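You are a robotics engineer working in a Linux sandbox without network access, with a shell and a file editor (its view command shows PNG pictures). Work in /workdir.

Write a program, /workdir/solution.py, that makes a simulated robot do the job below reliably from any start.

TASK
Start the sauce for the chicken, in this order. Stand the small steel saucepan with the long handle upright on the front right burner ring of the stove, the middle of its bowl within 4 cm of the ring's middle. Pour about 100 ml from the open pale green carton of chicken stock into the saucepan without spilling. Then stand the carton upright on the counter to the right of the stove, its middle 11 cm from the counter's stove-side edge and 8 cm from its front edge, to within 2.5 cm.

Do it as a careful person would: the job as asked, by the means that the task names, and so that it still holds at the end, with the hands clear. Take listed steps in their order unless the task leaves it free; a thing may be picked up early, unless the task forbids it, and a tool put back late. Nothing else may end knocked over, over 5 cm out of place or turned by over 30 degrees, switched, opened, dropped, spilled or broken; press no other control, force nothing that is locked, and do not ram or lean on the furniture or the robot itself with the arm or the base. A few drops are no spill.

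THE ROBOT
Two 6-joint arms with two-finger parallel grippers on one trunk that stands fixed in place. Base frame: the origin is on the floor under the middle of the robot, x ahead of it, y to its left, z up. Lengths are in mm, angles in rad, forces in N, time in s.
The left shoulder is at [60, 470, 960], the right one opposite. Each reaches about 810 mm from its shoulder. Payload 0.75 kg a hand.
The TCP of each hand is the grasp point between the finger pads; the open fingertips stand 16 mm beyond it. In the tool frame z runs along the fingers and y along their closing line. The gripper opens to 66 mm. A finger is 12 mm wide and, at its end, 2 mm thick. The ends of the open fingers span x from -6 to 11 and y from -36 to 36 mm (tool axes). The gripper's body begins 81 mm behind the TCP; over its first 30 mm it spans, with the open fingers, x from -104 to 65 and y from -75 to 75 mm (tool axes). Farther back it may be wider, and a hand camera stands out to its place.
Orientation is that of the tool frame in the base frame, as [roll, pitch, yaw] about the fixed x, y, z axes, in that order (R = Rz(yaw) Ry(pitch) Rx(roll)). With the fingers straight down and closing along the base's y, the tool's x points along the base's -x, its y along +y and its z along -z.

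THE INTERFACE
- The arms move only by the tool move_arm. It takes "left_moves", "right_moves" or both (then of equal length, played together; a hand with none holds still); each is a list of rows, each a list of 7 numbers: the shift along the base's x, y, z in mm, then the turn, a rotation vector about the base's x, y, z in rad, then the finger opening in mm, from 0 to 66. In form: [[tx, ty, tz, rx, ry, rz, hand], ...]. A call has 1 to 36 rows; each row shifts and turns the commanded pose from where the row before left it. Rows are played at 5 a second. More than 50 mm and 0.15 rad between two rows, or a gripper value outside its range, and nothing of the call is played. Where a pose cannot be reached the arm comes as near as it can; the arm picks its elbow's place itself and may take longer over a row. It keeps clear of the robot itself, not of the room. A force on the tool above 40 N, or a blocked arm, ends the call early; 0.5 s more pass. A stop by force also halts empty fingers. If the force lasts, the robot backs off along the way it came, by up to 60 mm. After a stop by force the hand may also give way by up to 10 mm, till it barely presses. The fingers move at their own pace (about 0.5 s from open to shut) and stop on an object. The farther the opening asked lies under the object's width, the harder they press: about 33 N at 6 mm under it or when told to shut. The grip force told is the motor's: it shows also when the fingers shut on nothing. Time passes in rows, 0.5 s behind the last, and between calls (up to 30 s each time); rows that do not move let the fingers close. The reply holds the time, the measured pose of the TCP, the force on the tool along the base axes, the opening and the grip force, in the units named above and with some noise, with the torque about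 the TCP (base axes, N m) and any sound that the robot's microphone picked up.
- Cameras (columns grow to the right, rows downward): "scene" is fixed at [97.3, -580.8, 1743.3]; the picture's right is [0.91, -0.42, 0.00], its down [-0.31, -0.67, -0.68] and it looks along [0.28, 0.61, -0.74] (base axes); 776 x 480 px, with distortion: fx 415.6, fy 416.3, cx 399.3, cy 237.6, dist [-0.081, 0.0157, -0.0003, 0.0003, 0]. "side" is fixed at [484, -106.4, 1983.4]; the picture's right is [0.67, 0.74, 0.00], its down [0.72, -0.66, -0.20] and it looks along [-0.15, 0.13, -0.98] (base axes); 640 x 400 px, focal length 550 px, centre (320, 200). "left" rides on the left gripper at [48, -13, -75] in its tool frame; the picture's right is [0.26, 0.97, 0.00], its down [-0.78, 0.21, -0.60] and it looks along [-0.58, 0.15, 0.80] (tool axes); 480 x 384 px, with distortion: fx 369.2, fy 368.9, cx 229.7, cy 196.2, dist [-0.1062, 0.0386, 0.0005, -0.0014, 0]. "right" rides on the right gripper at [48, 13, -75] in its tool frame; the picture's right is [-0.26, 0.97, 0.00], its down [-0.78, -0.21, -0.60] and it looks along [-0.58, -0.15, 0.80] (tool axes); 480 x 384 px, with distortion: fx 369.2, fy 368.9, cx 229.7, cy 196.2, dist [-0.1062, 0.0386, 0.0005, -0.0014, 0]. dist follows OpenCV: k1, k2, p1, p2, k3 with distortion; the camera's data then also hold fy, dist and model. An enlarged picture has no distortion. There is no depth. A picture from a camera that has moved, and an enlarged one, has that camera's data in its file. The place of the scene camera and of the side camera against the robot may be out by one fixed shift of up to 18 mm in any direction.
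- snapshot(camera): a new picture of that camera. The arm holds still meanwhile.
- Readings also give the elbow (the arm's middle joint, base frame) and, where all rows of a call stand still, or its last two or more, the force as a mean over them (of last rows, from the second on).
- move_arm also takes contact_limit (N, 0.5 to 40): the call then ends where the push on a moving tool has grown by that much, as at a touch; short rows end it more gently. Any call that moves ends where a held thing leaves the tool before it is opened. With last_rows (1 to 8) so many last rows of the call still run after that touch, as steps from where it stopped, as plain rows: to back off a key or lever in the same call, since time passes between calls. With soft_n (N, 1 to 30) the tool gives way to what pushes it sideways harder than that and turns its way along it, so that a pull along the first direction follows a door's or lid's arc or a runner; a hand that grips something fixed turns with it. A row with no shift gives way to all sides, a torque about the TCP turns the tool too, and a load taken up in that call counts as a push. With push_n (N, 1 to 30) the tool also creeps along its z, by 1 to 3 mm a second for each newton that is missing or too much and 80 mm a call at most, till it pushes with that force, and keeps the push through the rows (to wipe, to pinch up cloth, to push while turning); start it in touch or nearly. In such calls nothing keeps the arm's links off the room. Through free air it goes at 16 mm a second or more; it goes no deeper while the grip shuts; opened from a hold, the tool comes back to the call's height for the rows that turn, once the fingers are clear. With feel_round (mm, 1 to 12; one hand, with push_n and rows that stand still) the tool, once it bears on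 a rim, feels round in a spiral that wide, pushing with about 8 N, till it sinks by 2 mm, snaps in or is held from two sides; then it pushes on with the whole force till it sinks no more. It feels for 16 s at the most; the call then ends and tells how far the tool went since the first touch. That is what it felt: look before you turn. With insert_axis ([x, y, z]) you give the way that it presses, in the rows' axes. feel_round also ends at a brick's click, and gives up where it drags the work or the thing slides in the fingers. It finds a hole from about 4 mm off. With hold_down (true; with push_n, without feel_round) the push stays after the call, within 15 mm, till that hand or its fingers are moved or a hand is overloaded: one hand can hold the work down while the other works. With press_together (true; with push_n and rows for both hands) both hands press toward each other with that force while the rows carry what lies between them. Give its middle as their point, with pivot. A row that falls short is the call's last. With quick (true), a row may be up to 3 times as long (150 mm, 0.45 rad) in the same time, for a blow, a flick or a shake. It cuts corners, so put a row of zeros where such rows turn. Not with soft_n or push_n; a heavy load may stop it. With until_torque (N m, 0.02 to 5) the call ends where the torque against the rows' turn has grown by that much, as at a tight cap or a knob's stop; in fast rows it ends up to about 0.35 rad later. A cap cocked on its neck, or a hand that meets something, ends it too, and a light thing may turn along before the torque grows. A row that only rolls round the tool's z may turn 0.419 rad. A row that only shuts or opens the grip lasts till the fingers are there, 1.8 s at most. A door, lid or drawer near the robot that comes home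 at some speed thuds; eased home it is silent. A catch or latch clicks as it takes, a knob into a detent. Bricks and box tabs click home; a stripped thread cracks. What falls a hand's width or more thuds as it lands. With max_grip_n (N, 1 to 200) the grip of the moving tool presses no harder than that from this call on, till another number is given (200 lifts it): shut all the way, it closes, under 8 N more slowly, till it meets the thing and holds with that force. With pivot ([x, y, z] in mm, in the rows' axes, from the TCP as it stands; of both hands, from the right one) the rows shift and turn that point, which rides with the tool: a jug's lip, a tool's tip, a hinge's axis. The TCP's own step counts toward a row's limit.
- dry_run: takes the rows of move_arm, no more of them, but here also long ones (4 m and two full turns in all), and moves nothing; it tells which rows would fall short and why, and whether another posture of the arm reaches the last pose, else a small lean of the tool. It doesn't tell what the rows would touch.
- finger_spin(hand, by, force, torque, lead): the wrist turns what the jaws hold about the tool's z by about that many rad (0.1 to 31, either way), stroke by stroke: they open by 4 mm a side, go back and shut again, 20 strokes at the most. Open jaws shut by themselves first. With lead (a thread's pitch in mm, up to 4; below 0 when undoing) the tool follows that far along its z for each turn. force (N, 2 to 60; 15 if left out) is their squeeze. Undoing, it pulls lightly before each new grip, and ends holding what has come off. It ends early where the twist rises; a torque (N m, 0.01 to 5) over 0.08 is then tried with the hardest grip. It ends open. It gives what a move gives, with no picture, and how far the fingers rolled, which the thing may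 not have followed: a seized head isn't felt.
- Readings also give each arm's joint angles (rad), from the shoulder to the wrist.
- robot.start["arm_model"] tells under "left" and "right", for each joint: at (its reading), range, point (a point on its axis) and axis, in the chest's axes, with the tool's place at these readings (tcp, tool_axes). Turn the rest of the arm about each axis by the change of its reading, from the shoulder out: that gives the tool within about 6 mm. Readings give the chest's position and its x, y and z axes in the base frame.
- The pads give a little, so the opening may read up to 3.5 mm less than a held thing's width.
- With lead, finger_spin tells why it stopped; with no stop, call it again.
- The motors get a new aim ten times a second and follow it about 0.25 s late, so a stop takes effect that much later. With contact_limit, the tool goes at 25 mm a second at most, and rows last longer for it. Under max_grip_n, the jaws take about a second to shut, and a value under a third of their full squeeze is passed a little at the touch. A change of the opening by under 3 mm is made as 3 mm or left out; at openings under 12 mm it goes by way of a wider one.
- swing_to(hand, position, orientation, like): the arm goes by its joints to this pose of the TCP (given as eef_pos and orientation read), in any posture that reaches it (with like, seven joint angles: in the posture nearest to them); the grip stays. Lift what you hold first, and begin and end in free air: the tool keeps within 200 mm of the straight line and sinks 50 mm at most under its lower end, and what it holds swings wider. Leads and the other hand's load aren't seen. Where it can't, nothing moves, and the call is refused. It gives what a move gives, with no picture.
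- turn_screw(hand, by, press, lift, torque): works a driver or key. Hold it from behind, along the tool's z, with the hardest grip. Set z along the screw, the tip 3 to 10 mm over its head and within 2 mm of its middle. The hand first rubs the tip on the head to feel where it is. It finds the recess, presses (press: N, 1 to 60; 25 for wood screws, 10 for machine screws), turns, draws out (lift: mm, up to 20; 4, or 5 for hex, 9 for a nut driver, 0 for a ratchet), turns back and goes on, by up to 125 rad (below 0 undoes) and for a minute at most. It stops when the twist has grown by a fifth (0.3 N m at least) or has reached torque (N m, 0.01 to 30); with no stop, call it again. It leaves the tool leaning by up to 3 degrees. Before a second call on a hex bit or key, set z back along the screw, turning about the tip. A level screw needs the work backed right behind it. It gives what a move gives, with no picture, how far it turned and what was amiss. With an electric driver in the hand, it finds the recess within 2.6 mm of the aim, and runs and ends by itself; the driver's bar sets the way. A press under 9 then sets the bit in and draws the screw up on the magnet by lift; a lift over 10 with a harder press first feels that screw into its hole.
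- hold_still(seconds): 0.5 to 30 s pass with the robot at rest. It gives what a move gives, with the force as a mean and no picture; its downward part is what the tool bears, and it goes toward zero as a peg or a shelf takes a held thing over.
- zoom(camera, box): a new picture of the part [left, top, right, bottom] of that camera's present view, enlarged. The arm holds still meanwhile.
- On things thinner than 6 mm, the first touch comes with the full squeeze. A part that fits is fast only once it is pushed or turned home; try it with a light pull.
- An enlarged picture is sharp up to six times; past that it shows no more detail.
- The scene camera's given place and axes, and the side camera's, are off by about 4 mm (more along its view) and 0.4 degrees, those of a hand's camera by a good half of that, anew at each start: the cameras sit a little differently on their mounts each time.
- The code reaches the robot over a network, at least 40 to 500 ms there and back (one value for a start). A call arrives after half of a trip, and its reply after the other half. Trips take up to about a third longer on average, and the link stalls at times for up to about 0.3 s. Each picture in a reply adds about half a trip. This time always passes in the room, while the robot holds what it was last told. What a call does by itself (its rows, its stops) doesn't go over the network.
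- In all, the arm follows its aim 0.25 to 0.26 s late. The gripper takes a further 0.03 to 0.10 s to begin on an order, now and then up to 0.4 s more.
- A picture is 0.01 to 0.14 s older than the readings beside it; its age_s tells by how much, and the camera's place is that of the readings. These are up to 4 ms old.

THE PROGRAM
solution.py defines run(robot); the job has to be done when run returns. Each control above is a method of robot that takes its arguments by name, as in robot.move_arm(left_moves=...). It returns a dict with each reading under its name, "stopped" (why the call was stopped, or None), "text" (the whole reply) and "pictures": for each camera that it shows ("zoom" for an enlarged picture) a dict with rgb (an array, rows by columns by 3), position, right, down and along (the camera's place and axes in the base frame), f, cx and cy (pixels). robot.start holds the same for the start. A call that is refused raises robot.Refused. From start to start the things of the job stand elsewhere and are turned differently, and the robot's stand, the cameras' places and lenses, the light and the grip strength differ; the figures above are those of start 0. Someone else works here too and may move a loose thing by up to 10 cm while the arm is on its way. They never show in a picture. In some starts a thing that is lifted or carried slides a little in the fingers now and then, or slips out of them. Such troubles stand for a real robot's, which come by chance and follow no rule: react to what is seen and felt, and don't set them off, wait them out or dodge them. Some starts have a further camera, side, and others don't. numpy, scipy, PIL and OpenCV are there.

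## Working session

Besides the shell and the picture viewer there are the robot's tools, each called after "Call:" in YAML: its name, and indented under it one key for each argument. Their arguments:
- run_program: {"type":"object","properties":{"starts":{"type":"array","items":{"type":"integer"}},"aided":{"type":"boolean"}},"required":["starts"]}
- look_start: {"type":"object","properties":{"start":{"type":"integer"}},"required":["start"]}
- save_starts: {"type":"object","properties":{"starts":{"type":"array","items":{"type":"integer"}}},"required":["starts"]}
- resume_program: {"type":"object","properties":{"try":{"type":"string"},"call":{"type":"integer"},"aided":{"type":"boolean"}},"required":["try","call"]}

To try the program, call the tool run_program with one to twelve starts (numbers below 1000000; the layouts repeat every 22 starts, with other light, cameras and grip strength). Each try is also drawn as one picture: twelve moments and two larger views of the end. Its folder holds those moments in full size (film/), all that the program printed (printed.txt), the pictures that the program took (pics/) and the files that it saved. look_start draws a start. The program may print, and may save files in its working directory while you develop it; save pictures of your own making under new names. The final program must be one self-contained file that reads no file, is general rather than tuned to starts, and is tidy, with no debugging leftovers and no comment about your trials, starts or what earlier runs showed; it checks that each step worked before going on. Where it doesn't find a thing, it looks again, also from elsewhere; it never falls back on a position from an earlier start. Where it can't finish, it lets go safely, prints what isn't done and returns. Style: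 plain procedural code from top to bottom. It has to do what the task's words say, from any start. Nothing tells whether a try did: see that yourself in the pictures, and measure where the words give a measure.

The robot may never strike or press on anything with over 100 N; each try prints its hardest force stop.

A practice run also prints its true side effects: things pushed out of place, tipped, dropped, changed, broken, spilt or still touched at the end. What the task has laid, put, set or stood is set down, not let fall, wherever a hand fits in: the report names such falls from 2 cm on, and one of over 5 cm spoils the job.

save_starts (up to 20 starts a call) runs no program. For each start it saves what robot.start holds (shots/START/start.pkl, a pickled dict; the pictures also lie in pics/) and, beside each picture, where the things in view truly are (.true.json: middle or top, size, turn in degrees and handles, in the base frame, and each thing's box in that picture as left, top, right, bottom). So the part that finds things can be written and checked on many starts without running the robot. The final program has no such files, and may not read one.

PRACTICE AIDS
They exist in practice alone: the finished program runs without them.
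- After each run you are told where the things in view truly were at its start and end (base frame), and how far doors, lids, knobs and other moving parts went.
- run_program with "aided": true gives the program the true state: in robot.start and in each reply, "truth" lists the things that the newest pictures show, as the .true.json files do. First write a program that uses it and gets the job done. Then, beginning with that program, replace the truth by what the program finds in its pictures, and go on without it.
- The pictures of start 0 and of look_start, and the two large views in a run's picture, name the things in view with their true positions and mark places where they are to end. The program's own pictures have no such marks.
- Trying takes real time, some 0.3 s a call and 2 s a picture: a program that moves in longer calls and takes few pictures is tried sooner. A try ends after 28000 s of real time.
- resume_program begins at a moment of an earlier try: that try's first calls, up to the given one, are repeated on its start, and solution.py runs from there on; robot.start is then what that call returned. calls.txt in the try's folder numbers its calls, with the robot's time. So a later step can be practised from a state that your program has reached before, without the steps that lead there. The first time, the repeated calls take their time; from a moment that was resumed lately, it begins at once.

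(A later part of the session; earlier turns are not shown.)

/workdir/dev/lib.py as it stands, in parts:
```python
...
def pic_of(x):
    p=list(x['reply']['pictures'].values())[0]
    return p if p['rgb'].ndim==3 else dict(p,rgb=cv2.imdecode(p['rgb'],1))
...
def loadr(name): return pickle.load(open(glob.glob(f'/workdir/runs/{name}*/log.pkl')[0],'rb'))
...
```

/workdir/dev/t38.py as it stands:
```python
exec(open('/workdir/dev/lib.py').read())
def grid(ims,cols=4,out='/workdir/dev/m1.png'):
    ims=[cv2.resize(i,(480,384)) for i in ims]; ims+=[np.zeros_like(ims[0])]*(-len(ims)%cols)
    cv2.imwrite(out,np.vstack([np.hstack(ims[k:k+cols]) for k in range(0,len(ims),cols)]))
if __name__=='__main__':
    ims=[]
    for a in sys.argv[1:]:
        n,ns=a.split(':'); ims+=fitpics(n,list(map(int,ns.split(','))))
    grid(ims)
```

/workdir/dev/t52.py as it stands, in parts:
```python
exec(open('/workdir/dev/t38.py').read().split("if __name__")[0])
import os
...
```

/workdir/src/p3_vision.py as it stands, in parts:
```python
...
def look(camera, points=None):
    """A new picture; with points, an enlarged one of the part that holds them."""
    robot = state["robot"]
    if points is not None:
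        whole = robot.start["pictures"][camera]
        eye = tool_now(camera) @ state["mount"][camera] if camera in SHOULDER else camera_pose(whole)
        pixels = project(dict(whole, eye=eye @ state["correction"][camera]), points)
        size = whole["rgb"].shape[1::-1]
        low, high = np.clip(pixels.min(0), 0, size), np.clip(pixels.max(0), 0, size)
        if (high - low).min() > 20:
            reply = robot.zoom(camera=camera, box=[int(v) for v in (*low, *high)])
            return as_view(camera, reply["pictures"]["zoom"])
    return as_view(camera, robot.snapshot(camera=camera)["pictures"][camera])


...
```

Call:
run_program:
  starts: [46,49,53,57,62,64,74,72,73,75,84,85]
  aided: true

```text
start 46: the program ran to its end; ended at 528 s after 395 calls; force stops 0; side effects: none; picture: runs/020_start46/film.png
truly, at the start (base frame, mm): small saucepan middle [499.0, 386.0, 962.0], turned 87.0 degrees; front right burner top [510.0, 100.0, 912.0], turned -90.0 degrees; stock carton middle [462.0, -131.0, 1002.0], turned -90.0 degrees; kitchen counter middle [706.0, -1200.0, 949.0], turned -90.0 degrees; chicken breast middle [346.0, -514.0, 935.0]; chicken breast middle [342.0, -383.0, 929.0]; baking sheet middle [419.0, -524.0, 932.0], turned -72.0 degrees; chicken breast middle [455.0, -445.0, 935.0]; grinder head middle [573.0, -427.0, 1051.0], turned to 0.0 degrees (shut 0.0, open 360.0); hot water knob middle [579.0, -348.0, 1173.0], turned to 0.0 degrees (shut 0.0, open 90.0); chicken breast middle [406.0, -657.0, 938.0]; chicken breast middle [501.0, -599.0, 936.0]; pepper grinder middle [573.0, -427.0, 975.0], turned -38.0 degrees; steel milk jug middle [552.0, -266.0, 998.0], turned -85.0 degrees; drip grid middle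 [567.0, -249.0, 955.0], turned -90.0 degrees; drip tray middle [567.0, -249.0, 934.0], turned -90.0 degrees
truly, at the end (base frame, mm): small saucepan middle [474.0, 181.0, 962.0], turned 112.0 degrees; front right burner top [510.0, 100.0, 912.0], turned -90.0 degrees; stock carton middle [426.0, -222.0, 1002.0], turned 178.0 degrees; kitchen counter middle [706.0, -1200.0, 949.0], turned -90.0 degrees; chicken breast middle [346.0, -514.0, 935.0]; chicken breast middle [342.0, -383.0, 929.0]; baking sheet middle [419.0, -524.0, 932.0], turned -72.0 degrees; chicken breast middle [455.0, -445.0, 935.0]; chicken breast middle [406.0, -657.0, 938.0]; chicken breast middle [501.0, -599.0, 936.0]; grinder head middle [573.0, -427.0, 1051.0], turned to 0.0 degrees (shut 0.0, open 360.0); hot water knob middle [579.0, -348.0, 1173.0], turned to 0.0 degrees (shut 0.0, open 90.0); pepper grinder middle [573.0, -427.0, 975.0], turned -38.0 degrees
truly, parts that move: grinder head turns from 0 (shut) to 360 (open) degrees: 0 at the start, 0 to 0 on the way, 0 at the end; hot water knob turns from 0 (shut) to 90 (open) degrees: 0 at the start, 0 to 0 on the way, 0 at the end; espresso power button slides from 0 (shut) to 2 (open) mm: -0 at the start, -0 to -0 on the way, -0 at the end; microwave stop button slides from 0 (shut) to 2 (open) mm: -0 at the start, -0 to -0 on the way, -0 at the end; stove light button slides from 0 (shut) to 2 (open) mm: -0 at the start, -0 to -0 on the way, -0 at the end; microwave start button slides from 0 (shut) to 2 (open) mm: -0 at the start, -0 to -0 on the way, -0 at the end; microwave time dial turns from 0 (shut) to 300 (open) degrees: 0 at the start, 0 to 0 on the way, 0 at the end; oven door turns from 0 (shut) to 88 (open) degrees: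 -0 at the start, -0 to -0 on the way, -0 at the end
Done: about 97 ml are in the pan.

start 49: the program ran to its end; ended at 731 s after 398 calls; force stops 0; side effects: none; picture: runs/020_start49/film.png
truly, at the start (base frame, mm): small saucepan middle [482.0, 115.0, 962.0], turned 85.0 degrees; front right burner top [510.0, -100.0, 912.0], turned -90.0 degrees; stock carton middle [462.0, -331.0, 1002.0], turned -90.0 degrees; kitchen counter middle [706.0, -1400.0, 949.0], turned -90.0 degrees; carton cap middle [400.0, -250.0, 918.0], turned -90.0 degrees; egg middle [516.0, 581.0, 938.0], turned -100.0 degrees; espresso power button middle [589.0, -349.0, 1182.0], slid to -0.0 (shut 0.0, open 2.0); coffee button middle [589.0, -349.0, 1132.0], slid to -0.0 (shut 0.0, open 2.0); egg middle [516.0, 636.0, 938.0], turned -102.0 degrees; egg dish middle [550.0, 600.0, 925.0], turned -90.0 degrees; egg middle [589.0, 581.0, 938.0], turned -103.0 degrees; egg middle [589.0, 636.0, 938.0], turned -104.0 degrees; microwave stop button middle [587.0, -213.0, 1464.0], slid to -0.0 (shut 0.0, open 2.0); stove light button middle [587.0, -260.0, 1464.0], slid to -0.0 (shut 0.0, open 2.0); microwave start button middle [587.0, -165.0, 1464.0], slid to -0.0 (shut 0.0, open 2.0); oil bottle stopper middle [575.0, 780.0, 1197.0], turned -50.0 degrees
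truly, at the end (base frame, mm): small saucepan middle [486.0, -23.0, 962.0], turned 111.0 degrees; front right burner top [510.0, -100.0, 912.0], turned -90.0 degrees; stock carton middle [427.0, -417.0, 1002.0], turned 179.0 degrees; kitchen counter middle [706.0, -1400.0, 949.0], turned -90.0 degrees; chicken breast middle [342.0, -583.0, 929.0]; chicken breast middle [346.0, -715.0, 935.0]; carton cap middle [400.0, -250.0, 918.0], turned -90.0 degrees; chicken breast middle [454.0, -645.0, 935.0]; steel milk jug middle [552.0, -466.0, 998.0], turned -85.0 degrees; egg middle [516.0, 581.0, 938.0], turned -100.0 degrees; baking sheet middle [419.0, -724.0, 932.0], turned -73.0 degrees; hot water knob middle [579.0, -548.0, 1173.0], turned to 0.0 degrees (shut 0.0, open 90.0); egg middle [516.0, 636.0, 938.0], turned -102.0 degrees; coffee button middle [589.0, -349.0, 1132.0], slid to -0.0 (shut 0.0, open 2.0); espresso power button middle [589.0, -349.0, 1182.0], slid to -0.0 (shut 0.0, open 2.0); grinder head middle [573.0, -627.0, 1051.0], turned to 0.0 degrees (shut 0.0, open 360.0)
truly, parts that move: espresso power button slides from 0 (shut) to 2 (open) mm: -0 at the start, -0 to -0 on the way, -0 at the end; coffee button slides from 0 (shut) to 2 (open) mm: -0 at the start, -0 to -0 on the way, -0 at the end; microwave stop button slides from 0 (shut) to 2 (open) mm: -0 at the start, -0 to -0 on the way, -0 at the end; stove light button slides from 0 (shut) to 2 (open) mm: -0 at the start, -0 to -0 on the way, -0 at the end; microwave start button slides from 0 (shut) to 2 (open) mm: -0 at the start, -0 to -0 on the way, -0 at the end; hot water knob turns from 0 (shut) to 90 (open) degrees: 0 at the start, 0 to 0 on the way, 0 at the end; grinder head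 turns from 0 (shut) to 360 (open) degrees: 0 at the start, 0 to 0 on the way, 0 at the end; oven door turns from 0 (shut) to 88 (open) degrees: -0 at the start, -0 to -0 on the way, -0 at the end
Trouble: the pan is not where it was.
Done: about 96 ml are in the pan.

start 53: the program ran to its end; ended at 480 s after 352 calls; force stops 0; side effects: none; picture: runs/020_start53/film.png
truly, at the start (base frame, mm): small saucepan middle [475.0, 192.0, 962.0], turned -86.0 degrees; front right burner top [510.0, 50.0, 912.0], turned -90.0 degrees; stock carton middle [462.0, -181.0, 1002.0], turned -90.0 degrees; kitchen counter middle [706.0, -1250.0, 949.0], turned -90.0 degrees; chicken breast middle [342.0, -433.0, 929.0]; chicken breast middle [346.0, -564.0, 935.0]; chicken breast middle [455.0, -495.0, 935.0]; baking sheet middle [419.0, -574.0, 932.0], turned -72.0 degrees; hot water knob middle [579.0, -398.0, 1173.0], turned to 0.0 degrees (shut 0.0, open 90.0); grinder head middle [573.0, -477.0, 1051.0], turned to 0.0 degrees (shut 0.0, open 360.0); pepper grinder middle [573.0, -477.0, 975.0], turned -38.0 degrees; chicken breast middle [406.0, -707.0, 938.0]; steel milk jug middle [552.0, -316.0, 998.0], turned -85.0 degrees; chicken breast middle [501.0, -649.0, 936.0]; drip grid middle [567.0, -299.0, 955.0], turned -90.0 degrees; espresso power button middle [589.0, -199.0, 1182.0], slid to -0.0 (shut 0.0, open 2.0)
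truly, at the end (base frame, mm): small saucepan middle [425.0, 56.0, 962.0], turned 165.0 degrees; front right burner top [510.0, 50.0, 912.0], turned -90.0 degrees; stock carton middle [429.0, -266.0, 1002.0], turned -179.0 degrees; kitchen counter middle [706.0, -1250.0, 949.0], turned -90.0 degrees; chicken breast middle [342.0, -433.0, 929.0]; chicken breast middle [346.0, -564.0, 935.0]; baking sheet middle [419.0, -574.0, 932.0], turned -72.0 degrees; chicken breast middle [455.0, -495.0, 935.0]; chicken breast middle [406.0, -707.0, 938.0]; grinder head middle [573.0, -477.0, 1051.0], turned to 0.0 degrees (shut 0.0, open 360.0); hot water knob middle [579.0, -398.0, 1173.0], turned to 0.0 degrees (shut 0.0, open 90.0); chicken breast middle [501.0, -649.0, 936.0]; pepper grinder middle [573.0, -477.0, 975.0], turned -38.0 degrees; steel milk jug middle [552.0, -316.0, 998.0], turned -85.0 degrees
truly, parts that move: hot water knob turns from 0 (shut) to 90 (open) degrees: 0 at the start, 0 to 0 on the way, 0 at the end; grinder head turns from 0 (shut) to 360 (open) degrees: 0 at the start, 0 to 0 on the way, 0 at the end; espresso power button slides from 0 (shut) to 2 (open) mm: -0 at the start, -0 to -0 on the way, -0 at the end; coffee button slides from 0 (shut) to 2 (open) mm: -0 at the start, -0 to -0 on the way, -0 at the end; microwave stop button slides from 0 (shut) to 2 (open) mm: -0 at the start, -0 to -0 on the way, -0 at the end; microwave start button slides from 0 (shut) to 2 (open) mm: -0 at the start, -0 to -0 on the way, -0 at the end; stove light button slides from 0 (shut) to 2 (open) mm: -0 at the start, -0 to -0 on the way, -0 at the end; microwave time dial turns from 0 (shut) to 300 (open) degrees: 0 at the start, 0 to 0 on the way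, 0 at the end
Done: about 98 ml are in the pan.

start 57: the program ran to its end; ended at 615 s after 393 calls; force stops 2, the hardest at 40 N; side effects: spilled 16 ml or g; something was spilt; picture: runs/020_start57/film.png
truly, at the start (base frame, mm): small saucepan middle [523.0, 114.0, 962.0], turned -91.0 degrees; front right burner top [560.0, -50.0, 912.0], turned -90.0 degrees; stock carton middle [512.0, -281.0, 1002.0], turned -90.0 degrees; kitchen counter middle [756.0, -1350.0, 949.0], turned -90.0 degrees; carton cap middle [450.0, -200.0, 918.0], turned -90.0 degrees; egg middle [566.0, 631.0, 938.0], turned -100.0 degrees; egg middle [566.0, 686.0, 938.0], turned -102.0 degrees; egg dish middle [600.0, 650.0, 925.0], turned -90.0 degrees; espresso power button middle [639.0, -299.0, 1182.0], slid to -0.0 (shut 0.0, open 2.0); coffee button middle [639.0, -299.0, 1132.0], slid to -0.0 (shut 0.0, open 2.0); egg middle [639.0, 631.0, 938.0], turned -103.0 degrees
truly, at the end (base frame, mm): small saucepan middle [488.0, -60.0, 962.0], turned -172.0 degrees; front right burner top [560.0, -50.0, 912.0], turned -90.0 degrees; stock carton middle [477.0, -375.0, 1002.0], turned 179.0 degrees; kitchen counter middle [756.0, -1350.0, 949.0], turned -90.0 degrees; chicken breast middle [392.0, -533.0, 929.0]; chicken breast middle [396.0, -665.0, 935.0]; chicken breast middle [504.0, -595.0, 935.0]; baking sheet middle [469.0, -674.0, 932.0], turned -73.0 degrees; carton cap middle [450.0, -200.0, 918.0], turned -90.0 degrees
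truly, parts that move: espresso power button slides from 0 (shut) to 2 (open) mm: -0 at the start, -0 to -0 on the way, -0 at the end; coffee button slides from 0 (shut) to 2 (open) mm: -0 at the start, -0 to -0 on the way, -0 at the end; microwave stop button slides from 0 (shut) to 2 (open) mm: -0 at the start, -0 to -0 on the way, -0 at the end; microwave start button slides from 0 (shut) to 2 (open) mm: -0 at the start, -0 to -0 on the way, -0 at the end; stove light button slides from 0 (shut) to 2 (open) mm: -0 at the start, -0 to -0 on the way, -0 at the end; hot water knob turns from 0 (shut) to 90 (open) degrees: 0 at the start, 0 to 0 on the way, 0 at the end; microwave time dial turns from 0 (shut) to 300 (open) degrees: 0 at the start, 0 to 0 on the way, 0 at the end; oven timer dial turns from 0 (shut) to 300 (open) degrees: 0 at the start, 0 to 0 on the way, 0 at the end
Done: about 95 ml are in the pan.

start 62: the program ran to its end; ended at 531 s after 372 calls; force stops 0; side effects: none; picture: runs/020_start62/film.png
truly, at the start (base frame, mm): small saucepan middle [483.0, 333.0, 962.0], turned 89.0 degrees; front right burner top [560.0, 150.0, 912.0], turned -90.0 degrees; stock carton middle [512.0, -81.0, 1002.0], turned -90.0 degrees; kitchen counter middle [756.0, -1150.0, 949.0], turned -90.0 degrees; chicken breast middle [396.0, -464.0, 935.0]; chicken breast middle [392.0, -333.0, 929.0]; baking sheet middle [469.0, -474.0, 932.0], turned -72.0 degrees; chicken breast middle [456.0, -607.0, 938.0]; chicken breast middle [505.0, -395.0, 935.0]; chicken breast middle [551.0, -549.0, 936.0]; grinder head middle [623.0, -377.0, 1051.0], turned to 0.0 degrees (shut 0.0, open 360.0); carton cap middle [450.0, 0.0, 918.0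], turned -90.0 degrees; hot water knob middle [629.0, -298.0, 1173.0], turned to 0.0 degrees (shut 0.0, open 90.0); pepper grinder middle [623.0, -377.0, 975.0], turned -38.0 degrees; microwave start button middle [637.0, 85.0, 1464.0], slid to -0.0 (shut 0.0, open 2.0); steel milk jug middle [602.0, -216.0, 998.0], turned -85.0 degrees
truly, at the end (base frame, mm): small saucepan middle [523.0, 220.0, 962.0], turned 112.0 degrees; front right burner top [560.0, 150.0, 912.0], turned -90.0 degrees; stock carton middle [474.0, -158.0, 1002.0], turned -177.0 degrees; kitchen counter middle [756.0, -1150.0, 949.0], turned -90.0 degrees; chicken breast middle [396.0, -464.0, 935.0]; chicken breast middle [392.0, -333.0, 929.0]; baking sheet middle [469.0, -474.0, 932.0], turned -72.0 degrees; chicken breast middle [456.0, -607.0, 938.0]; chicken breast middle [505.0, -395.0, 935.0]; chicken breast middle [551.0, -549.0, 936.0]
truly, parts that move: grinder head turns from 0 (shut) to 360 (open) degrees: 0 at the start, 0 to 0 on the way, 0 at the end; hot water knob turns from 0 (shut) to 90 (open) degrees: 0 at the start, 0 to 0 on the way, 0 at the end; microwave start button slides from 0 (shut) to 2 (open) mm: -0 at the start, -0 to -0 on the way, -0 at the end; espresso power button slides from 0 (shut) to 2 (open) mm: -0 at the start, -0 to -0 on the way, -0 at the end; microwave stop button slides from 0 (shut) to 2 (open) mm: -0 at the start, -0 to -0 on the way, -0 at the end; stove light button slides from 0 (shut) to 2 (open) mm: -0 at the start, -0 to -0 on the way, -0 at the end; microwave time dial turns from 0 (shut) to 300 (open) degrees: 0 at the start, 0 to 0 on the way, 0 at the end; oven door turns from 0 (shut) to 88 (open) degrees: -0 at the start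, -0 to -0 on the way, -0 at the end
Done: about 100 ml are in the pan.

start 64: the program ran to its end; ended at 576 s after 382 calls; force stops 0; side effects: none; picture: runs/020_start64/film.png
truly, at the start (base frame, mm): small saucepan middle [417.0, 316.0, 962.0], turned 89.0 degrees; front right burner top [510.0, 100.0, 912.0], turned -90.0 degrees; stock carton middle [462.0, -131.0, 1002.0], turned -90.0 degrees; kitchen counter middle [706.0, -1200.0, 949.0], turned -90.0 degrees; chicken breast middle [346.0, -514.0, 935.0]; chicken breast middle [342.0, -383.0, 929.0]; baking sheet middle [419.0, -524.0, 932.0], turned -72.0 degrees; chicken breast middle [455.0, -445.0, 935.0]; grinder head middle [573.0, -427.0, 1051.0], turned to 0.0 degrees (shut 0.0, open 360.0); chicken breast middle [406.0, -657.0, 938.0]; chicken breast middle [501.0, -599.0, 936.0]; pepper grinder middle [573.0, -427.0, 975.0], turned -38.0 degrees; steel milk jug middle [552.0, -266.0, 998.0], turned -85.0 degrees; drip grid middle [567.0, -249.0, 955.0], turned -90.0 degrees; drip tray middle [567.0, -249.0, 934.0], turned -90.0 degrees; sugar bowl lid middle [686.0, -530.0, 981.0], turned 10.0 degrees
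truly, at the end (base frame, mm): small saucepan middle [488.0, 173.0, 962.0], turned 110.0 degrees; front right burner top [510.0, 100.0, 912.0], turned -90.0 degrees; stock carton middle [431.0, -202.0, 1002.0], turned -178.0 degrees; kitchen counter middle [706.0, -1200.0, 949.0], turned -90.0 degrees; chicken breast middle [346.0, -514.0, 935.0]; chicken breast middle [342.0, -383.0, 929.0]; baking sheet middle [419.0, -524.0, 932.0], turned -72.0 degrees; chicken breast middle [455.0, -445.0, 935.0]; chicken breast middle [406.0, -657.0, 938.0]; chicken breast middle [501.0, -599.0, 936.0]; grinder head middle [573.0, -427.0, 1051.0], turned to 0.0 degrees (shut 0.0, open 360.0); pepper grinder middle [573.0, -427.0, 975.0], turned -38.0 degrees
truly, parts that move: grinder head turns from 0 (shut) to 360 (open) degrees: 0 at the start, 0 to 0 on the way, 0 at the end; coffee button slides from 0 (shut) to 2 (open) mm: -0 at the start, -0 to -0 on the way, -0 at the end; espresso power button slides from 0 (shut) to 2 (open) mm: -0 at the start, -0 to -0 on the way, -0 at the end; microwave stop button slides from 0 (shut) to 2 (open) mm: -0 at the start, -0 to -0 on the way, -0 at the end; microwave start button slides from 0 (shut) to 2 (open) mm: -0 at the start, -0 to -0 on the way, -0 at the end; stove light button slides from 0 (shut) to 2 (open) mm: -0 at the start, -0 to -0 on the way, -0 at the end; microwave time dial turns from 0 (shut) to 300 (open) degrees: 0 at the start, 0 to 0 on the way, 0 at the end; oven door turns from 0 (shut) to 88 (open) degrees: -0 at the start, -0 to -0 on the way, -0 at the end
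Trouble: the pan slipped out of the fingers.
Done: about 101 ml are in the pan.

start 74: the program ran to its end; ended at 775 s after 444 calls; force stops 0; side effects: none; picture: runs/020_start74/film.png
truly, at the start (base frame, mm): small saucepan middle [556.0, 348.0, 962.0], turned 95.0 degrees; front right burner top [560.0, 150.0, 912.0], turned -90.0 degrees; stock carton middle [512.0, -81.0, 1002.0], turned -90.0 degrees; kitchen counter middle [756.0, -1150.0, 949.0], turned -90.0 degrees; chicken breast middle [396.0, -464.0, 935.0]; chicken breast middle [392.0, -333.0, 929.0]; baking sheet middle [469.0, -474.0, 932.0], turned -72.0 degrees; chicken breast middle [456.0, -607.0, 938.0]; chicken breast middle [505.0, -395.0, 935.0]; chicken breast middle [551.0, -549.0, 936.0]; grinder head middle [623.0, -377.0, 1051.0], turned to 0.0 degrees (shut 0.0, open 360.0); hot water knob middle [629.0, -298.0, 1173.0], turned to 0.0 degrees (shut 0.0, open 90.0); pepper grinder middle [623.0, -377.0, 975.0], turned -38.0 degrees; steel milk jug middle [602.0, -216.0, 998.0], turned -85.0 degrees
truly, at the end (base frame, mm): small saucepan middle [521.0, 222.0, 962.0], turned 114.0 degrees; front right burner top [560.0, 150.0, 912.0], turned -90.0 degrees; stock carton middle [477.0, -154.0, 1002.0], turned -179.0 degrees; kitchen counter middle [756.0, -1150.0, 949.0], turned -90.0 degrees; chicken breast middle [396.0, -464.0, 935.0]; chicken breast middle [392.0, -333.0, 929.0]; baking sheet middle [469.0, -474.0, 932.0], turned -72.0 degrees; chicken breast middle [456.0, -607.0, 938.0]; chicken breast middle [505.0, -395.0, 935.0]; chicken breast middle [551.0, -549.0, 936.0]
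truly, parts that move: grinder head turns from 0 (shut) to 360 (open) degrees: 0 at the start, 0 to 0 on the way, 0 at the end; hot water knob turns from 0 (shut) to 90 (open) degrees: 0 at the start, 0 to 0 on the way, 0 at the end; coffee button slides from 0 (shut) to 2 (open) mm: -0 at the start, -0 to -0 on the way, -0 at the end; espresso power button slides from 0 (shut) to 2 (open) mm: -0 at the start, -0 to -0 on the way, -0 at the end; microwave stop button slides from 0 (shut) to 2 (open) mm: -0 at the start, -0 to -0 on the way, -0 at the end; microwave start button slides from 0 (shut) to 2 (open) mm: -0 at the start, -0 to -0 on the way, -0 at the end; stove light button slides from 0 (shut) to 2 (open) mm: -0 at the start, -0 to -0 on the way, -0 at the end; oven temperature dial turns from 0 (shut) to 300 (open) degrees: 0 at the start, 0 to 0 on the way, 0 at the end
Trouble: the pan slipped out of the fingers.
Done: about 105 ml are in the pan.

start 72: the program ran to its end; ended at 580 s after 402 calls; force stops 0; side effects: none; picture: runs/020_start72/film.png
truly, at the start (base frame, mm): small saucepan middle [424.0, 164.0, 962.0], turned -88.0 degrees; front right burner top [510.0, 100.0, 912.0], turned -90.0 degrees; stock carton middle [462.0, -131.0, 1002.0], turned -90.0 degrees; kitchen counter middle [706.0, -1200.0, 949.0], turned -90.0 degrees; chicken breast middle [346.0, -514.0, 935.0]; chicken breast middle [342.0, -383.0, 929.0]; baking sheet middle [419.0, -524.0, 932.0], turned -72.0 degrees; chicken breast middle [455.0, -445.0, 935.0]; grinder head middle [573.0, -427.0, 1051.0], turned to 0.0 degrees (shut 0.0, open 360.0); hot water knob middle [579.0, -348.0, 1173.0], turned to 0.0 degrees (shut 0.0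, open 90.0); chicken breast middle [406.0, -657.0, 938.0]; chicken breast middle [501.0, -599.0, 936.0]; pepper grinder middle [573.0, -427.0, 975.0], turned -38.0 degrees; steel milk jug middle [552.0, -266.0, 998.0], turned -85.0 degrees; drip grid middle [567.0, -249.0, 955.0], turned -90.0 degrees; drip tray middle [567.0, -249.0, 934.0], turned -90.0 degrees
truly, at the end (base frame, mm): small saucepan middle [483.0, 167.0, 962.0], turned 109.0 degrees; front right burner top [510.0, 100.0, 912.0], turned -90.0 degrees; stock carton middle [435.0, -220.0, 1002.0], turned 176.0 degrees; kitchen counter middle [706.0, -1200.0, 949.0], turned -90.0 degrees; chicken breast middle [346.0, -514.0, 935.0]; chicken breast middle [342.0, -383.0, 929.0]; baking sheet middle [419.0, -524.0, 932.0], turned -72.0 degrees; chicken breast middle [455.0, -445.0, 935.0]; chicken breast middle [406.0, -657.0, 938.0]; chicken breast middle [501.0, -599.0, 936.0]; grinder head middle [573.0, -427.0, 1051.0], turned to 0.0 degrees (shut 0.0, open 360.0); hot water knob middle [579.0, -348.0, 1173.0], turned to 0.0 degrees (shut 0.0, open 90.0); pepper grinder middle [573.0, -427.0, 975.0], turned -38.0 degrees
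truly, parts that move: grinder head turns from 0 (shut) to 360 (open) degrees: 0 at the start, 0 to 0 on the way, 0 at the end; hot water knob turns from 0 (shut) to 90 (open) degrees: 0 at the start, 0 to 0 on the way, 0 at the end; microwave start button slides from 0 (shut) to 2 (open) mm: -0 at the start, -0 to -0 on the way, -0 at the end; microwave stop button slides from 0 (shut) to 2 (open) mm: -0 at the start, -0 to -0 on the way, -0 at the end; stove light button slides from 0 (shut) to 2 (open) mm: -0 at the start, -0 to -0 on the way, -0 at the end; microwave time dial turns from 0 (shut) to 300 (open) degrees: 0 at the start, 0 to 0 on the way, 0 at the end; coffee button slides from 0 (shut) to 2 (open) mm: -0 at the start, -0 to -0 on the way, -0 at the end; espresso power button slides from 0 (shut) to 2 (open) mm: -0 at the start, -0 to -0 on the way, -0 at the end
Trouble: there is no way to take the carton for pouring.
Done: about 105 ml are in the pan.

start 73: the program ran to its end; ended at 500 s after 346 calls; force stops 0; side effects: none; picture: runs/020_start73/film.png
truly, at the start (base frame, mm): small saucepan middle [486.0, 185.0, 962.0], turned -94.0 degrees; front right burner top [510.0, 100.0, 912.0], turned -90.0 degrees; stock carton middle [462.0, -131.0, 1002.0], turned -90.0 degrees; kitchen counter middle [706.0, -1200.0, 949.0], turned -90.0 degrees; chicken breast middle [346.0, -514.0, 935.0]; chicken breast middle [342.0, -383.0, 929.0]; baking sheet middle [419.0, -524.0, 932.0], turned -72.0 degrees; chicken breast middle [455.0, -445.0, 935.0]; grinder head middle [573.0, -427.0, 1051.0], turned to 0.0 degrees (shut 0.0, open 360.0); chicken breast middle [406.0, -657.0, 938.0]; chicken breast middle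 [501.0, -599.0, 936.0]; pepper grinder middle [573.0, -427.0, 975.0], turned -38.0 degrees; steel milk jug middle [552.0, -266.0, 998.0], turned -85.0 degrees; drip grid middle [567.0, -249.0, 955.0], turned -90.0 degrees; drip tray middle [567.0, -249.0, 934.0], turned -90.0 degrees; sugar bowl lid middle [686.0, -530.0, 981.0], turned 10.0 degrees
truly, at the end (base frame, mm): small saucepan middle [430.0, 78.0, 962.0], turned -175.0 degrees; front right burner top [510.0, 100.0, 912.0], turned -90.0 degrees; stock carton middle [428.0, -207.0, 1002.0], turned -179.0 degrees; kitchen counter middle [706.0, -1200.0, 949.0], turned -90.0 degrees; chicken breast middle [346.0, -514.0, 935.0]; chicken breast middle [342.0, -383.0, 929.0]; baking sheet middle [419.0, -524.0, 932.0], turned -72.0 degrees; chicken breast middle [455.0, -445.0, 935.0]; chicken breast middle [406.0, -657.0, 938.0]; chicken breast middle [501.0, -599.0, 936.0]; grinder head middle [573.0, -427.0, 1051.0], turned to 0.0 degrees (shut 0.0, open 360.0); pepper grinder middle [573.0, -427.0, 975.0], turned -38.0 degrees
truly, parts that move: grinder head turns from 0 (shut) to 360 (open) degrees: 0 at the start, 0 to 0 on the way, 0 at the end; coffee button slides from 0 (shut) to 2 (open) mm: -0 at the start, -0 to -0 on the way, -0 at the end; espresso power button slides from 0 (shut) to 2 (open) mm: -0 at the start, -0 to -0 on the way, -0 at the end; microwave stop button slides from 0 (shut) to 2 (open) mm: -0 at the start, -0 to -0 on the way, -0 at the end; microwave start button slides from 0 (shut) to 2 (open) mm: -0 at the start, -0 to -0 on the way, -0 at the end; stove light button slides from 0 (shut) to 2 (open) mm: -0 at the start, -0 to -0 on the way, -0 at the end; microwave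 time dial turns from 0 (shut) to 300 (open) degrees: 0 at the start, 0 to 0 on the way, 0 at the end; baking drawer slides from 0 (shut) to 420 (open) mm: 0 at the start, 0 to 0 on the way, 0 at the end
Done: about 101 ml are in the pan.

start 75: the program ran to its end; ended at 577 s after 374 calls; force stops 0; side effects: none; picture: runs/020_start75/film.png
truly, at the start (base frame, mm): small saucepan middle [475.0, 192.0, 962.0], turned -86.0 degrees; front right burner top [510.0, 50.0, 912.0], turned -90.0 degrees; stock carton middle [462.0, -181.0, 1002.0], turned -90.0 degrees; kitchen counter middle [706.0, -1250.0, 949.0], turned -90.0 degrees; chicken breast middle [342.0, -433.0, 929.0]; chicken breast middle [346.0, -564.0, 935.0]; chicken breast middle [455.0, -495.0, 935.0]; baking sheet middle [419.0, -574.0, 932.0], turned -72.0 degrees; hot water knob middle [579.0, -398.0, 1173.0], turned to 0.0 degrees (shut 0.0, open 90.0); grinder head middle [573.0, -477.0, 1051.0], turned to 0.0 degrees (shut 0.0, open 360.0); pepper grinder middle [573.0, -477.0, 975.0], turned -38.0 degrees; chicken breast middle [406.0, -707.0, 938.0]; steel milk jug middle [552.0, -316.0, 998.0], turned -85.0 degrees; chicken breast middle [501.0, -649.0, 936.0]; drip grid middle [567.0, -299.0, 955.0], turned -90.0 degrees; espresso power button middle [589.0, -199.0, 1182.0], slid to -0.0 (shut 0.0, open 2.0)
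truly, at the end (base frame, mm): small saucepan middle [425.0, 61.0, 962.0], turned 165.0 degrees; front right burner top [510.0, 50.0, 912.0], turned -90.0 degrees; stock carton middle [429.0, -262.0, 1002.0], turned -178.0 degrees; kitchen counter middle [706.0, -1250.0, 949.0], turned -90.0 degrees; chicken breast middle [342.0, -433.0, 929.0]; chicken breast middle [346.0, -564.0, 935.0]; baking sheet middle [419.0, -574.0, 932.0], turned -72.0 degrees; chicken breast middle [455.0, -495.0, 935.0]; chicken breast middle [406.0, -707.0, 938.0]; grinder head middle [573.0, -477.0, 1051.0], turned to 0.0 degrees (shut 0.0, open 360.0); hot water knob middle [579.0, -398.0, 1173.0], turned to 0.0 degrees (shut 0.0, open 90.0); chicken breast middle [501.0, -649.0, 936.0]; pepper grinder middle [573.0, -477.0, 975.0], turned -38.0 degrees; steel milk jug middle [552.0, -316.0, 998.0], turned -85.0 degrees
truly, parts that move: hot water knob turns from 0 (shut) to 90 (open) degrees: 0 at the start, 0 to 0 on the way, 0 at the end; grinder head turns from 0 (shut) to 360 (open) degrees: 0 at the start, 0 to 0 on the way, 0 at the end; espresso power button slides from 0 (shut) to 2 (open) mm: -0 at the start, -0 to -0 on the way, -0 at the end; coffee button slides from 0 (shut) to 2 (open) mm: -0 at the start, -0 to -0 on the way, -0 at the end; microwave stop button slides from 0 (shut) to 2 (open) mm: -0 at the start, -0 to -0 on the way, -0 at the end; microwave start button slides from 0 (shut) to 2 (open) mm: -0 at the start, -0 to -0 on the way, -0 at the end; stove light button slides from 0 (shut) to 2 (open) mm: -0 at the start, -0 to -0 on the way, -0 at the end; microwave time dial turns from 0 (shut) to 300 (open) degrees: 0 at the start, 0 to 0 on the way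, 0 at the end
Done: about 101 ml are in the pan.

start 84: the program ran to its end; ended at 611 s after 381 calls; force stops 0; side effects: none; picture: runs/020_start84/film.png
truly, at the start (base frame, mm): small saucepan middle [483.0, 333.0, 962.0], turned 89.0 degrees; front right burner top [560.0, 150.0, 912.0], turned -90.0 degrees; stock carton middle [512.0, -81.0, 1002.0], turned -90.0 degrees; kitchen counter middle [756.0, -1150.0, 949.0], turned -90.0 degrees; chicken breast middle [396.0, -464.0, 935.0]; chicken breast middle [392.0, -333.0, 929.0]; baking sheet middle [469.0, -474.0, 932.0], turned -72.0 degrees; chicken breast middle [456.0, -607.0, 938.0]; chicken breast middle [505.0, -395.0, 935.0]; chicken breast middle [551.0, -549.0, 936.0]; grinder head middle [623.0, -377.0, 1051.0], turned to 0.0 degrees (shut 0.0, open 360.0); pepper grinder middle [623.0, -377.0, 975.0], turned -38.0 degrees; carton cap middle [450.0, 0.0, 918.0], turned -90.0 degrees; steel milk jug middle [602.0, -216.0, 998.0], turned -85.0 degrees; microwave start button middle [637.0, 85.0, 1464.0], slid to -0.0 (shut 0.0, open 2.0)
truly, at the end (base frame, mm): small saucepan middle [517.0, 217.0, 962.0], turned 112.0 degrees; front right burner top [560.0, 150.0, 912.0], turned -90.0 degrees; stock carton middle [473.0, -155.0, 1002.0], turned -178.0 degrees; kitchen counter middle [756.0, -1150.0, 949.0], turned -90.0 degrees; chicken breast middle [396.0, -464.0, 935.0]; chicken breast middle [392.0, -333.0, 929.0]; baking sheet middle [469.0, -474.0, 932.0], turned -72.0 degrees; chicken breast middle [456.0, -607.0, 938.0]; chicken breast middle [505.0, -395.0, 935.0]; chicken breast middle [551.0, -549.0, 936.0]
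truly, parts that move: grinder head turns from 0 (shut) to 360 (open) degrees: 0 at the start, 0 to 0 on the way, 0 at the end; microwave start button slides from 0 (shut) to 2 (open) mm: -0 at the start, -0 to -0 on the way, -0 at the end; microwave stop button slides from 0 (shut) to 2 (open) mm: -0 at the start, -0 to -0 on the way, -0 at the end; stove light button slides from 0 (shut) to 2 (open) mm: -0 at the start, -0 to -0 on the way, -0 at the end; microwave time dial turns from 0 (shut) to 300 (open) degrees: 0 at the start, 0 to 0 on the way, 0 at the end; oven door turns from 0 (shut) to 88 (open) degrees: -0 at the start, -0 to -0 on the way, -0 at the end; coffee button slides from 0 (shut) to 2 (open) mm: -0 at the start, -0 to -0 on the way, -0 at the end; espresso power button slides from 0 (shut) to 2 (open) mm: -0 at the start, -0 to -0 on the way, -0 at the end
Done: about 99 ml are in the pan.

start 85: the program ran to its end; ended at 484 s after 355 calls; force stops 0; side effects: spilled 26 ml or g; something was spilt; picture: runs/020_start85/film.png
truly, at the start (base frame, mm): small saucepan middle [527.0, 237.0, 962.0], turned -86.0 degrees; front right burner top [510.0, 100.0, 912.0], turned -90.0 degrees; stock carton middle [462.0, -131.0, 1002.0], turned -90.0 degrees; kitchen counter middle [706.0, -1200.0, 949.0], turned -90.0 degrees; chicken breast middle [346.0, -514.0, 935.0]; chicken breast middle [342.0, -383.0, 929.0]; baking sheet middle [419.0, -524.0, 932.0], turned -72.0 degrees; chicken breast middle [455.0, -445.0, 935.0]; grinder head middle [573.0, -427.0, 1051.0], turned to 0.0 degrees (shut 0.0, open 360.0); hot water knob middle [579.0, -348.0, 1173.0], turned to 0.0 degrees (shut 0.0, open 90.0);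 chicken breast middle [406.0, -657.0, 938.0]; chicken breast middle [501.0, -599.0, 936.0]; pepper grinder middle [573.0, -427.0, 975.0], turned -38.0 degrees; steel milk jug middle [552.0, -266.0, 998.0], turned -85.0 degrees; carton cap middle [400.0, -50.0, 918.0], turned -90.0 degrees; drip grid middle [567.0, -249.0, 955.0], turned -90.0 degrees
truly, at the end (base frame, mm): small saucepan middle [440.0, 82.0, 962.0], turned -171.0 degrees; front right burner top [510.0, 100.0, 912.0], turned -90.0 degrees; stock carton middle [430.0, -215.0, 1002.0], turned 180.0 degrees; kitchen counter middle [706.0, -1200.0, 949.0], turned -90.0 degrees; chicken breast middle [346.0, -514.0, 935.0]; chicken breast middle [342.0, -383.0, 929.0]; baking sheet middle [419.0, -524.0, 932.0], turned -72.0 degrees; chicken breast middle [455.0, -445.0, 935.0]; chicken breast middle [406.0, -657.0, 938.0]; chicken breast middle [501.0, -599.0, 936.0]; grinder head middle [573.0, -427.0, 1051.0], turned to 0.0 degrees (shut 0.0, open 360.0); hot water knob middle [579.0, -348.0, 1173.0], turned to 0.0 degrees (shut 0.0, open 90.0); pepper grinder middle [573.0, -427.0, 975.0], turned -38.0 degrees
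truly, parts that move: grinder head turns from 0 (shut) to 360 (open) degrees: 0 at the start, 0 to 0 on the way, 0 at the end; hot water knob turns from 0 (shut) to 90 (open) degrees: 0 at the start, 0 to 0 on the way, 0 at the end; coffee button slides from 0 (shut) to 2 (open) mm: -0 at the start, -0 to -0 on the way, -0 at the end; espresso power button slides from 0 (shut) to 2 (open) mm: -0 at the start, -0 to -0 on the way, -0 at the end; microwave stop button slides from 0 (shut) to 2 (open) mm: -0 at the start, -0 to -0 on the way, -0 at the end; microwave start button slides from 0 (shut) to 2 (open) mm: -0 at the start, -0 to -0 on the way, -0 at the end; stove light button slides from 0 (shut) to 2 (open) mm: -0 at the start, -0 to -0 on the way, -0 at the end; microwave time dial turns from 0 (shut) to 300 (open) degrees: 0 at the start, 0 to 0 on the way, 0 at the end
Done: about 98 ml are in the pan.
```

```bash
cd /workdir/runs
for d in 020_start57 020_start85; do echo "== $d"; grep -E "STOVE|FOUND" $d/notes.txt | cut -c1-120;  sed -n '/look_into_pan/,/AUDIT/p' $d/notes.txt | cut -c1-150; done
```

```text
== 020_start57
14 STOVE [557.4 -46.6] [560. -50.]
16 FOUND pan [-36.7 240.1] -91 true [-35.5 248. ]
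18 FOUND carton [ -47.7 -227.9] 89 true [ -48. -231.]
82 FOUND pan [ 7.2 -0.8] -173 true [11.2  1.7]
84 FOUND carton [ -47.7 -227.9] 89 true [ -48. -231.]
142 FOUND pan [ 7.2 -0.8] -173 true [11.2  1.7]
144 FOUND carton [-111.1 -256.8] -1 true [-112. -261.]
391 FOUND pan [7.6 0. ] -173 true [11.2  1.7]
393 FOUND carton [ -82.5 -321.6] -1 true [ -83. -325.]
147    look_into_pan left rim err [ 2.4 21.4 22.1] -0.7 [ 6.9 -1.  -0.6] sh 0.89
147 TAKE carton right cost 3.2 [ 1.   0.  -0.3] [-40. -30. 217.] [ 0.6  0.  -0.8] to yaw 12
152    line_up right carton err [ 2.7 -0.7  1.7] 0.3 [2.1 0.6 0.1] sh 0.99
157    line_up right carton err [ 2.5 -0.   1.7] 0.6 [ 2.1  0.6 -0. ] sh 0.99
170   held [-13.4  -0.4 101.4] 56.6 bias [ 4.2 -7.6]
189    watch_pan left rim err [ 3.  21.7 23. ] -0.7 [ 6.8 -1.2 -0.6] sh 0.93
202    t293 tilt 44.15 cap 783 cov 0.00 lvl 5.4 0.23 rim 0.96 prev 0 lip [ -2.9 -39.7 202. ]
278    t387 tilt 89.50 cap 306 cov 0.01 lvl 5.4 0.02 rim 0.99 prev 0 lip [ -9.1 -16.4 158.8]
282    t391 tilt 89.88 cap 297 cov 0.05 lvl 5.4 0.03 rim 0.99 prev 0 lip [ -9.  -16.1 160.7]
284    t413 tilt 89.82 cap 298 cov 0.41 lvl 5.4 0.03 rim 1.00 prev 11 lip [ -9.1 -17.  164.5]
288    t417 tilt 90.27 cap 289 cov 0.49 lvl 5.4 0.24 rim 0.99 prev 11 lip [ -9.1 -17.2 164.2]
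290    t439 tilt 90.29 cap 288 cov 0.35 lvl 8.0 0.19 rim 1.00 prev 21 lip [ -8.8 -17.3 164.5]
294    t443 tilt 90.72 cap 279 cov 0.45 lvl 8.4 0.26 rim 1.00 prev 21 lip [ -8.9 -17.2 164.6]
296    t464 tilt 90.94 cap 275 cov 0.01 lvl 8.8 0.19 rim 1.00 prev 20 lip [ -9.  -17.4 163.4]
300    t469 tilt 91.47 cap 264 cov 0.57 lvl 5.4 0.23 rim 0.99 prev 20 lip [ -9.3 -16.3 161.7]
302    t490 tilt 91.65 cap 260 cov 0.81 lvl 7.0 0.22 rim 0.98 prev 25 lip [ -9.  -17.1 160.1]
303    tilt 91.65 gone 49 step 24
307    tilt 93.32 gone 83 step 8
311    tilt 93.50 gone 87 step 6
315    tilt 93.66 gone 90 step 5
320    watch_pan left rim err [ 3.  21.6 23.2] -0.7 [ 6.8 -1.1 -0.6] sh 0.99
345   SLID 2.9 at tilt 0
348 AUDIT level 10.8 0.21 est 95 fill 309.65058754047436
== 020_start85
15 STOVE [508.6 101.6] [510. 100.]
17 FOUND pan [  9.9 214. ] -85 true [ 11.1 220.8]
19 FOUND carton [ -46.8 -227.7] 87 true [ -48. -231.]
60 FOUND pan [ 9.4 -5.4] -171 true [13.  -4.9]
62 FOUND carton [ -47.1 -228. ] 87 true [ -48. -231.]
108 FOUND pan [ 9.4 -5.5] -171 true [13.  -4.9]
114 FOUND carton [-103.3 -260.3] 16 true [-105. -263.]
349 FOUND pan [ 9.3 -5.7] -171 true [13.  -4.9]
355 FOUND carton [ -79.2 -311.4] 0 true [ -80. -315.]
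117    look_into_pan left rim err [-1.3 13.6 12.9] 0.2 [ 2.7  0.9 -0.3] sh 0.90
117 TAKE carton right cost 3.1 [ 1.   0.  -0.3] [-40.  30. 217.] [ 0.6  0.  -0.8] to yaw 12
124    line_up right carton err [ 6.4 -1.1 -0.8] 1.7 [2.2 0.  0.1] sh 0.91
129    line_up right carton err [ 2.8 -2.6 -0.3] 1.3 [2.3 0.  0.2] sh 0.98
142   held [-13.4   0.3  99.6] 56.6 bias [ 2.4 -6.8]
161    watch_pan left rim err [-1.5 13.2 13.4] 0.2 [ 2.5  0.9 -0.3] sh 0.91
174    t234 tilt 44.06 cap 783 cov 0.00 lvl 6.6 0.26 rim 0.97 prev 0 lip [ -3.8 -38.7 202.4]
250    t319 tilt 89.62 cap 303 cov 0.03 lvl 5.4 0.21 rim 0.96 prev 0 lip [ -8.1 -17.3 161. ]
252    t340 tilt 89.27 cap 311 cov 0.46 lvl 6.0 0.21 rim 0.97 prev 11 lip [ -8.6 -17.5 166.7]
256    t345 tilt 89.40 cap 308 cov 0.94 lvl 6.6 0.31 rim 0.93 prev 11 lip [ -8.7 -17.6 165.1]
258    t366 tilt 89.74 cap 300 cov 0.86 lvl 6.4 0.28 rim 0.96 prev 50 lip [ -9.4 -17.6 162.5]
259    tilt 89.74 gone 14 step 24
263    tilt 90.72 gone 35 step 24
267    tilt 91.48 gone 50 step 24
271    tilt 92.33 gone 68 step 16
275    tilt 92.95 gone 80 step 10
280    watch_pan left rim err [-1.4 13.1 13.4] 0.2 [ 2.5  0.9 -0.3] sh 0.96
308 AUDIT level 8.2 0.55 est 98 fill 314.2567783006913
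```

View /workdir/runs/020_start85/film.png

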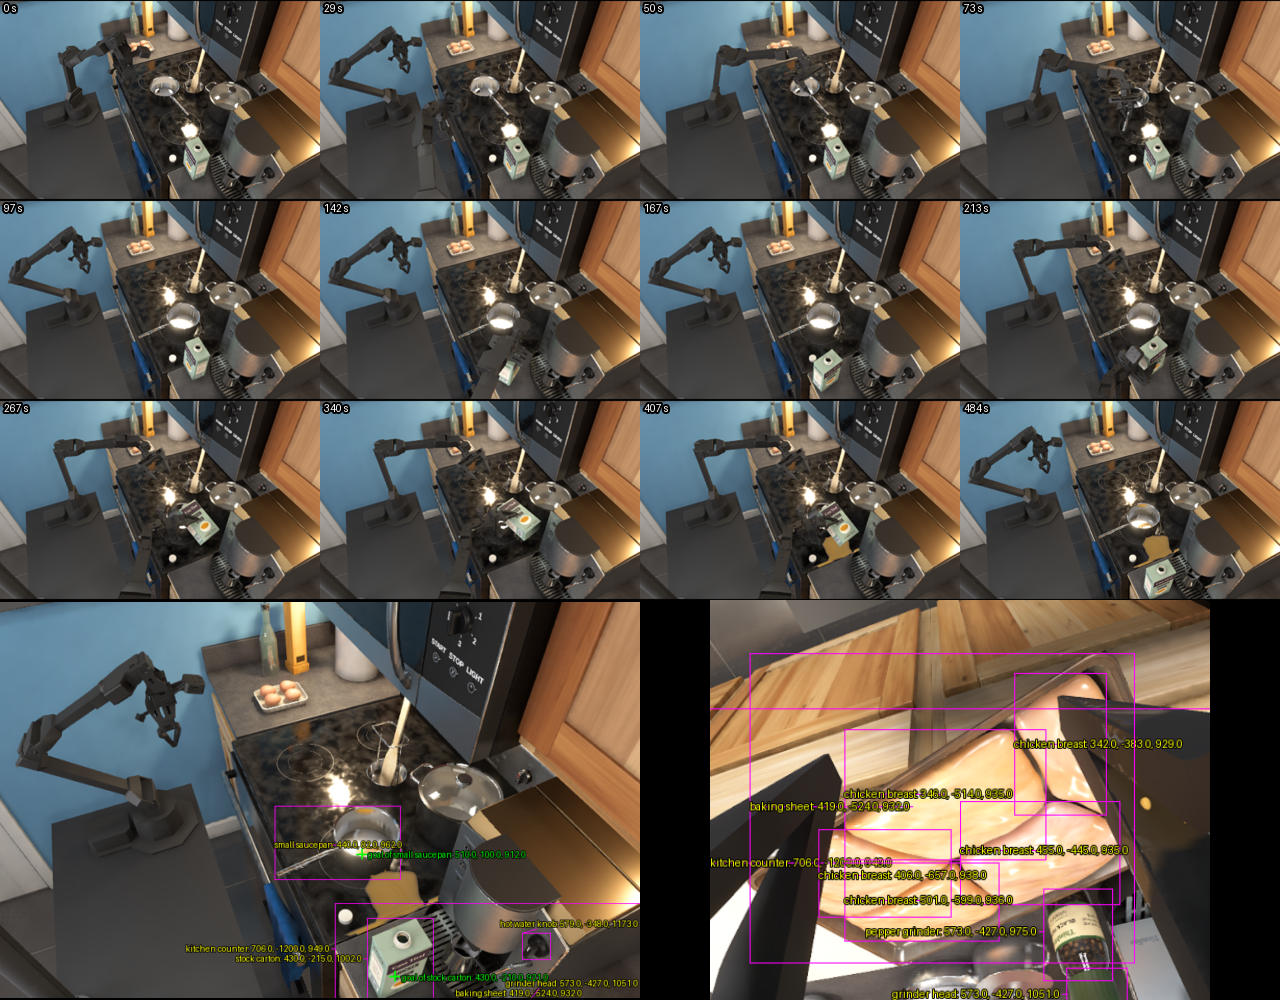

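```bash
cd /workdir && export OMP_NUM_THREADS=1 && cat > dev/t57.py <<'EOF'
exec(open('/workdir/dev/t38.py').read().split("if __name__")[0])
def campics(name,cam,a,b):
    R=loadr(name); ims=[]
    for x in R['log']:
        if a<=x['n']<=b and x['call'] in('snapshot','zoom') and x['kw']['camera']==cam:
            im=np.ascontiguousarray(cv2.resize(pic_of(x)['rgb'][...,::-1],(480,384))); cv2.putText(im,f"{name[-2:]}:{x['n']} t{x['reading']['t']:.0f}",(3,18),0,.7,(0,0,255),2); ims.append(im)
    return ims
if __name__=='__main__':
    ims=[]
    for s in sys.argv[1:]:
        n,c,a,b=s.split(':'); ims+=campics(n,c,int(a),int(b))
    grid(ims)
EOF
python3 dev/t57.py 020_start85:left:245:310
```

```text
(no output)
```

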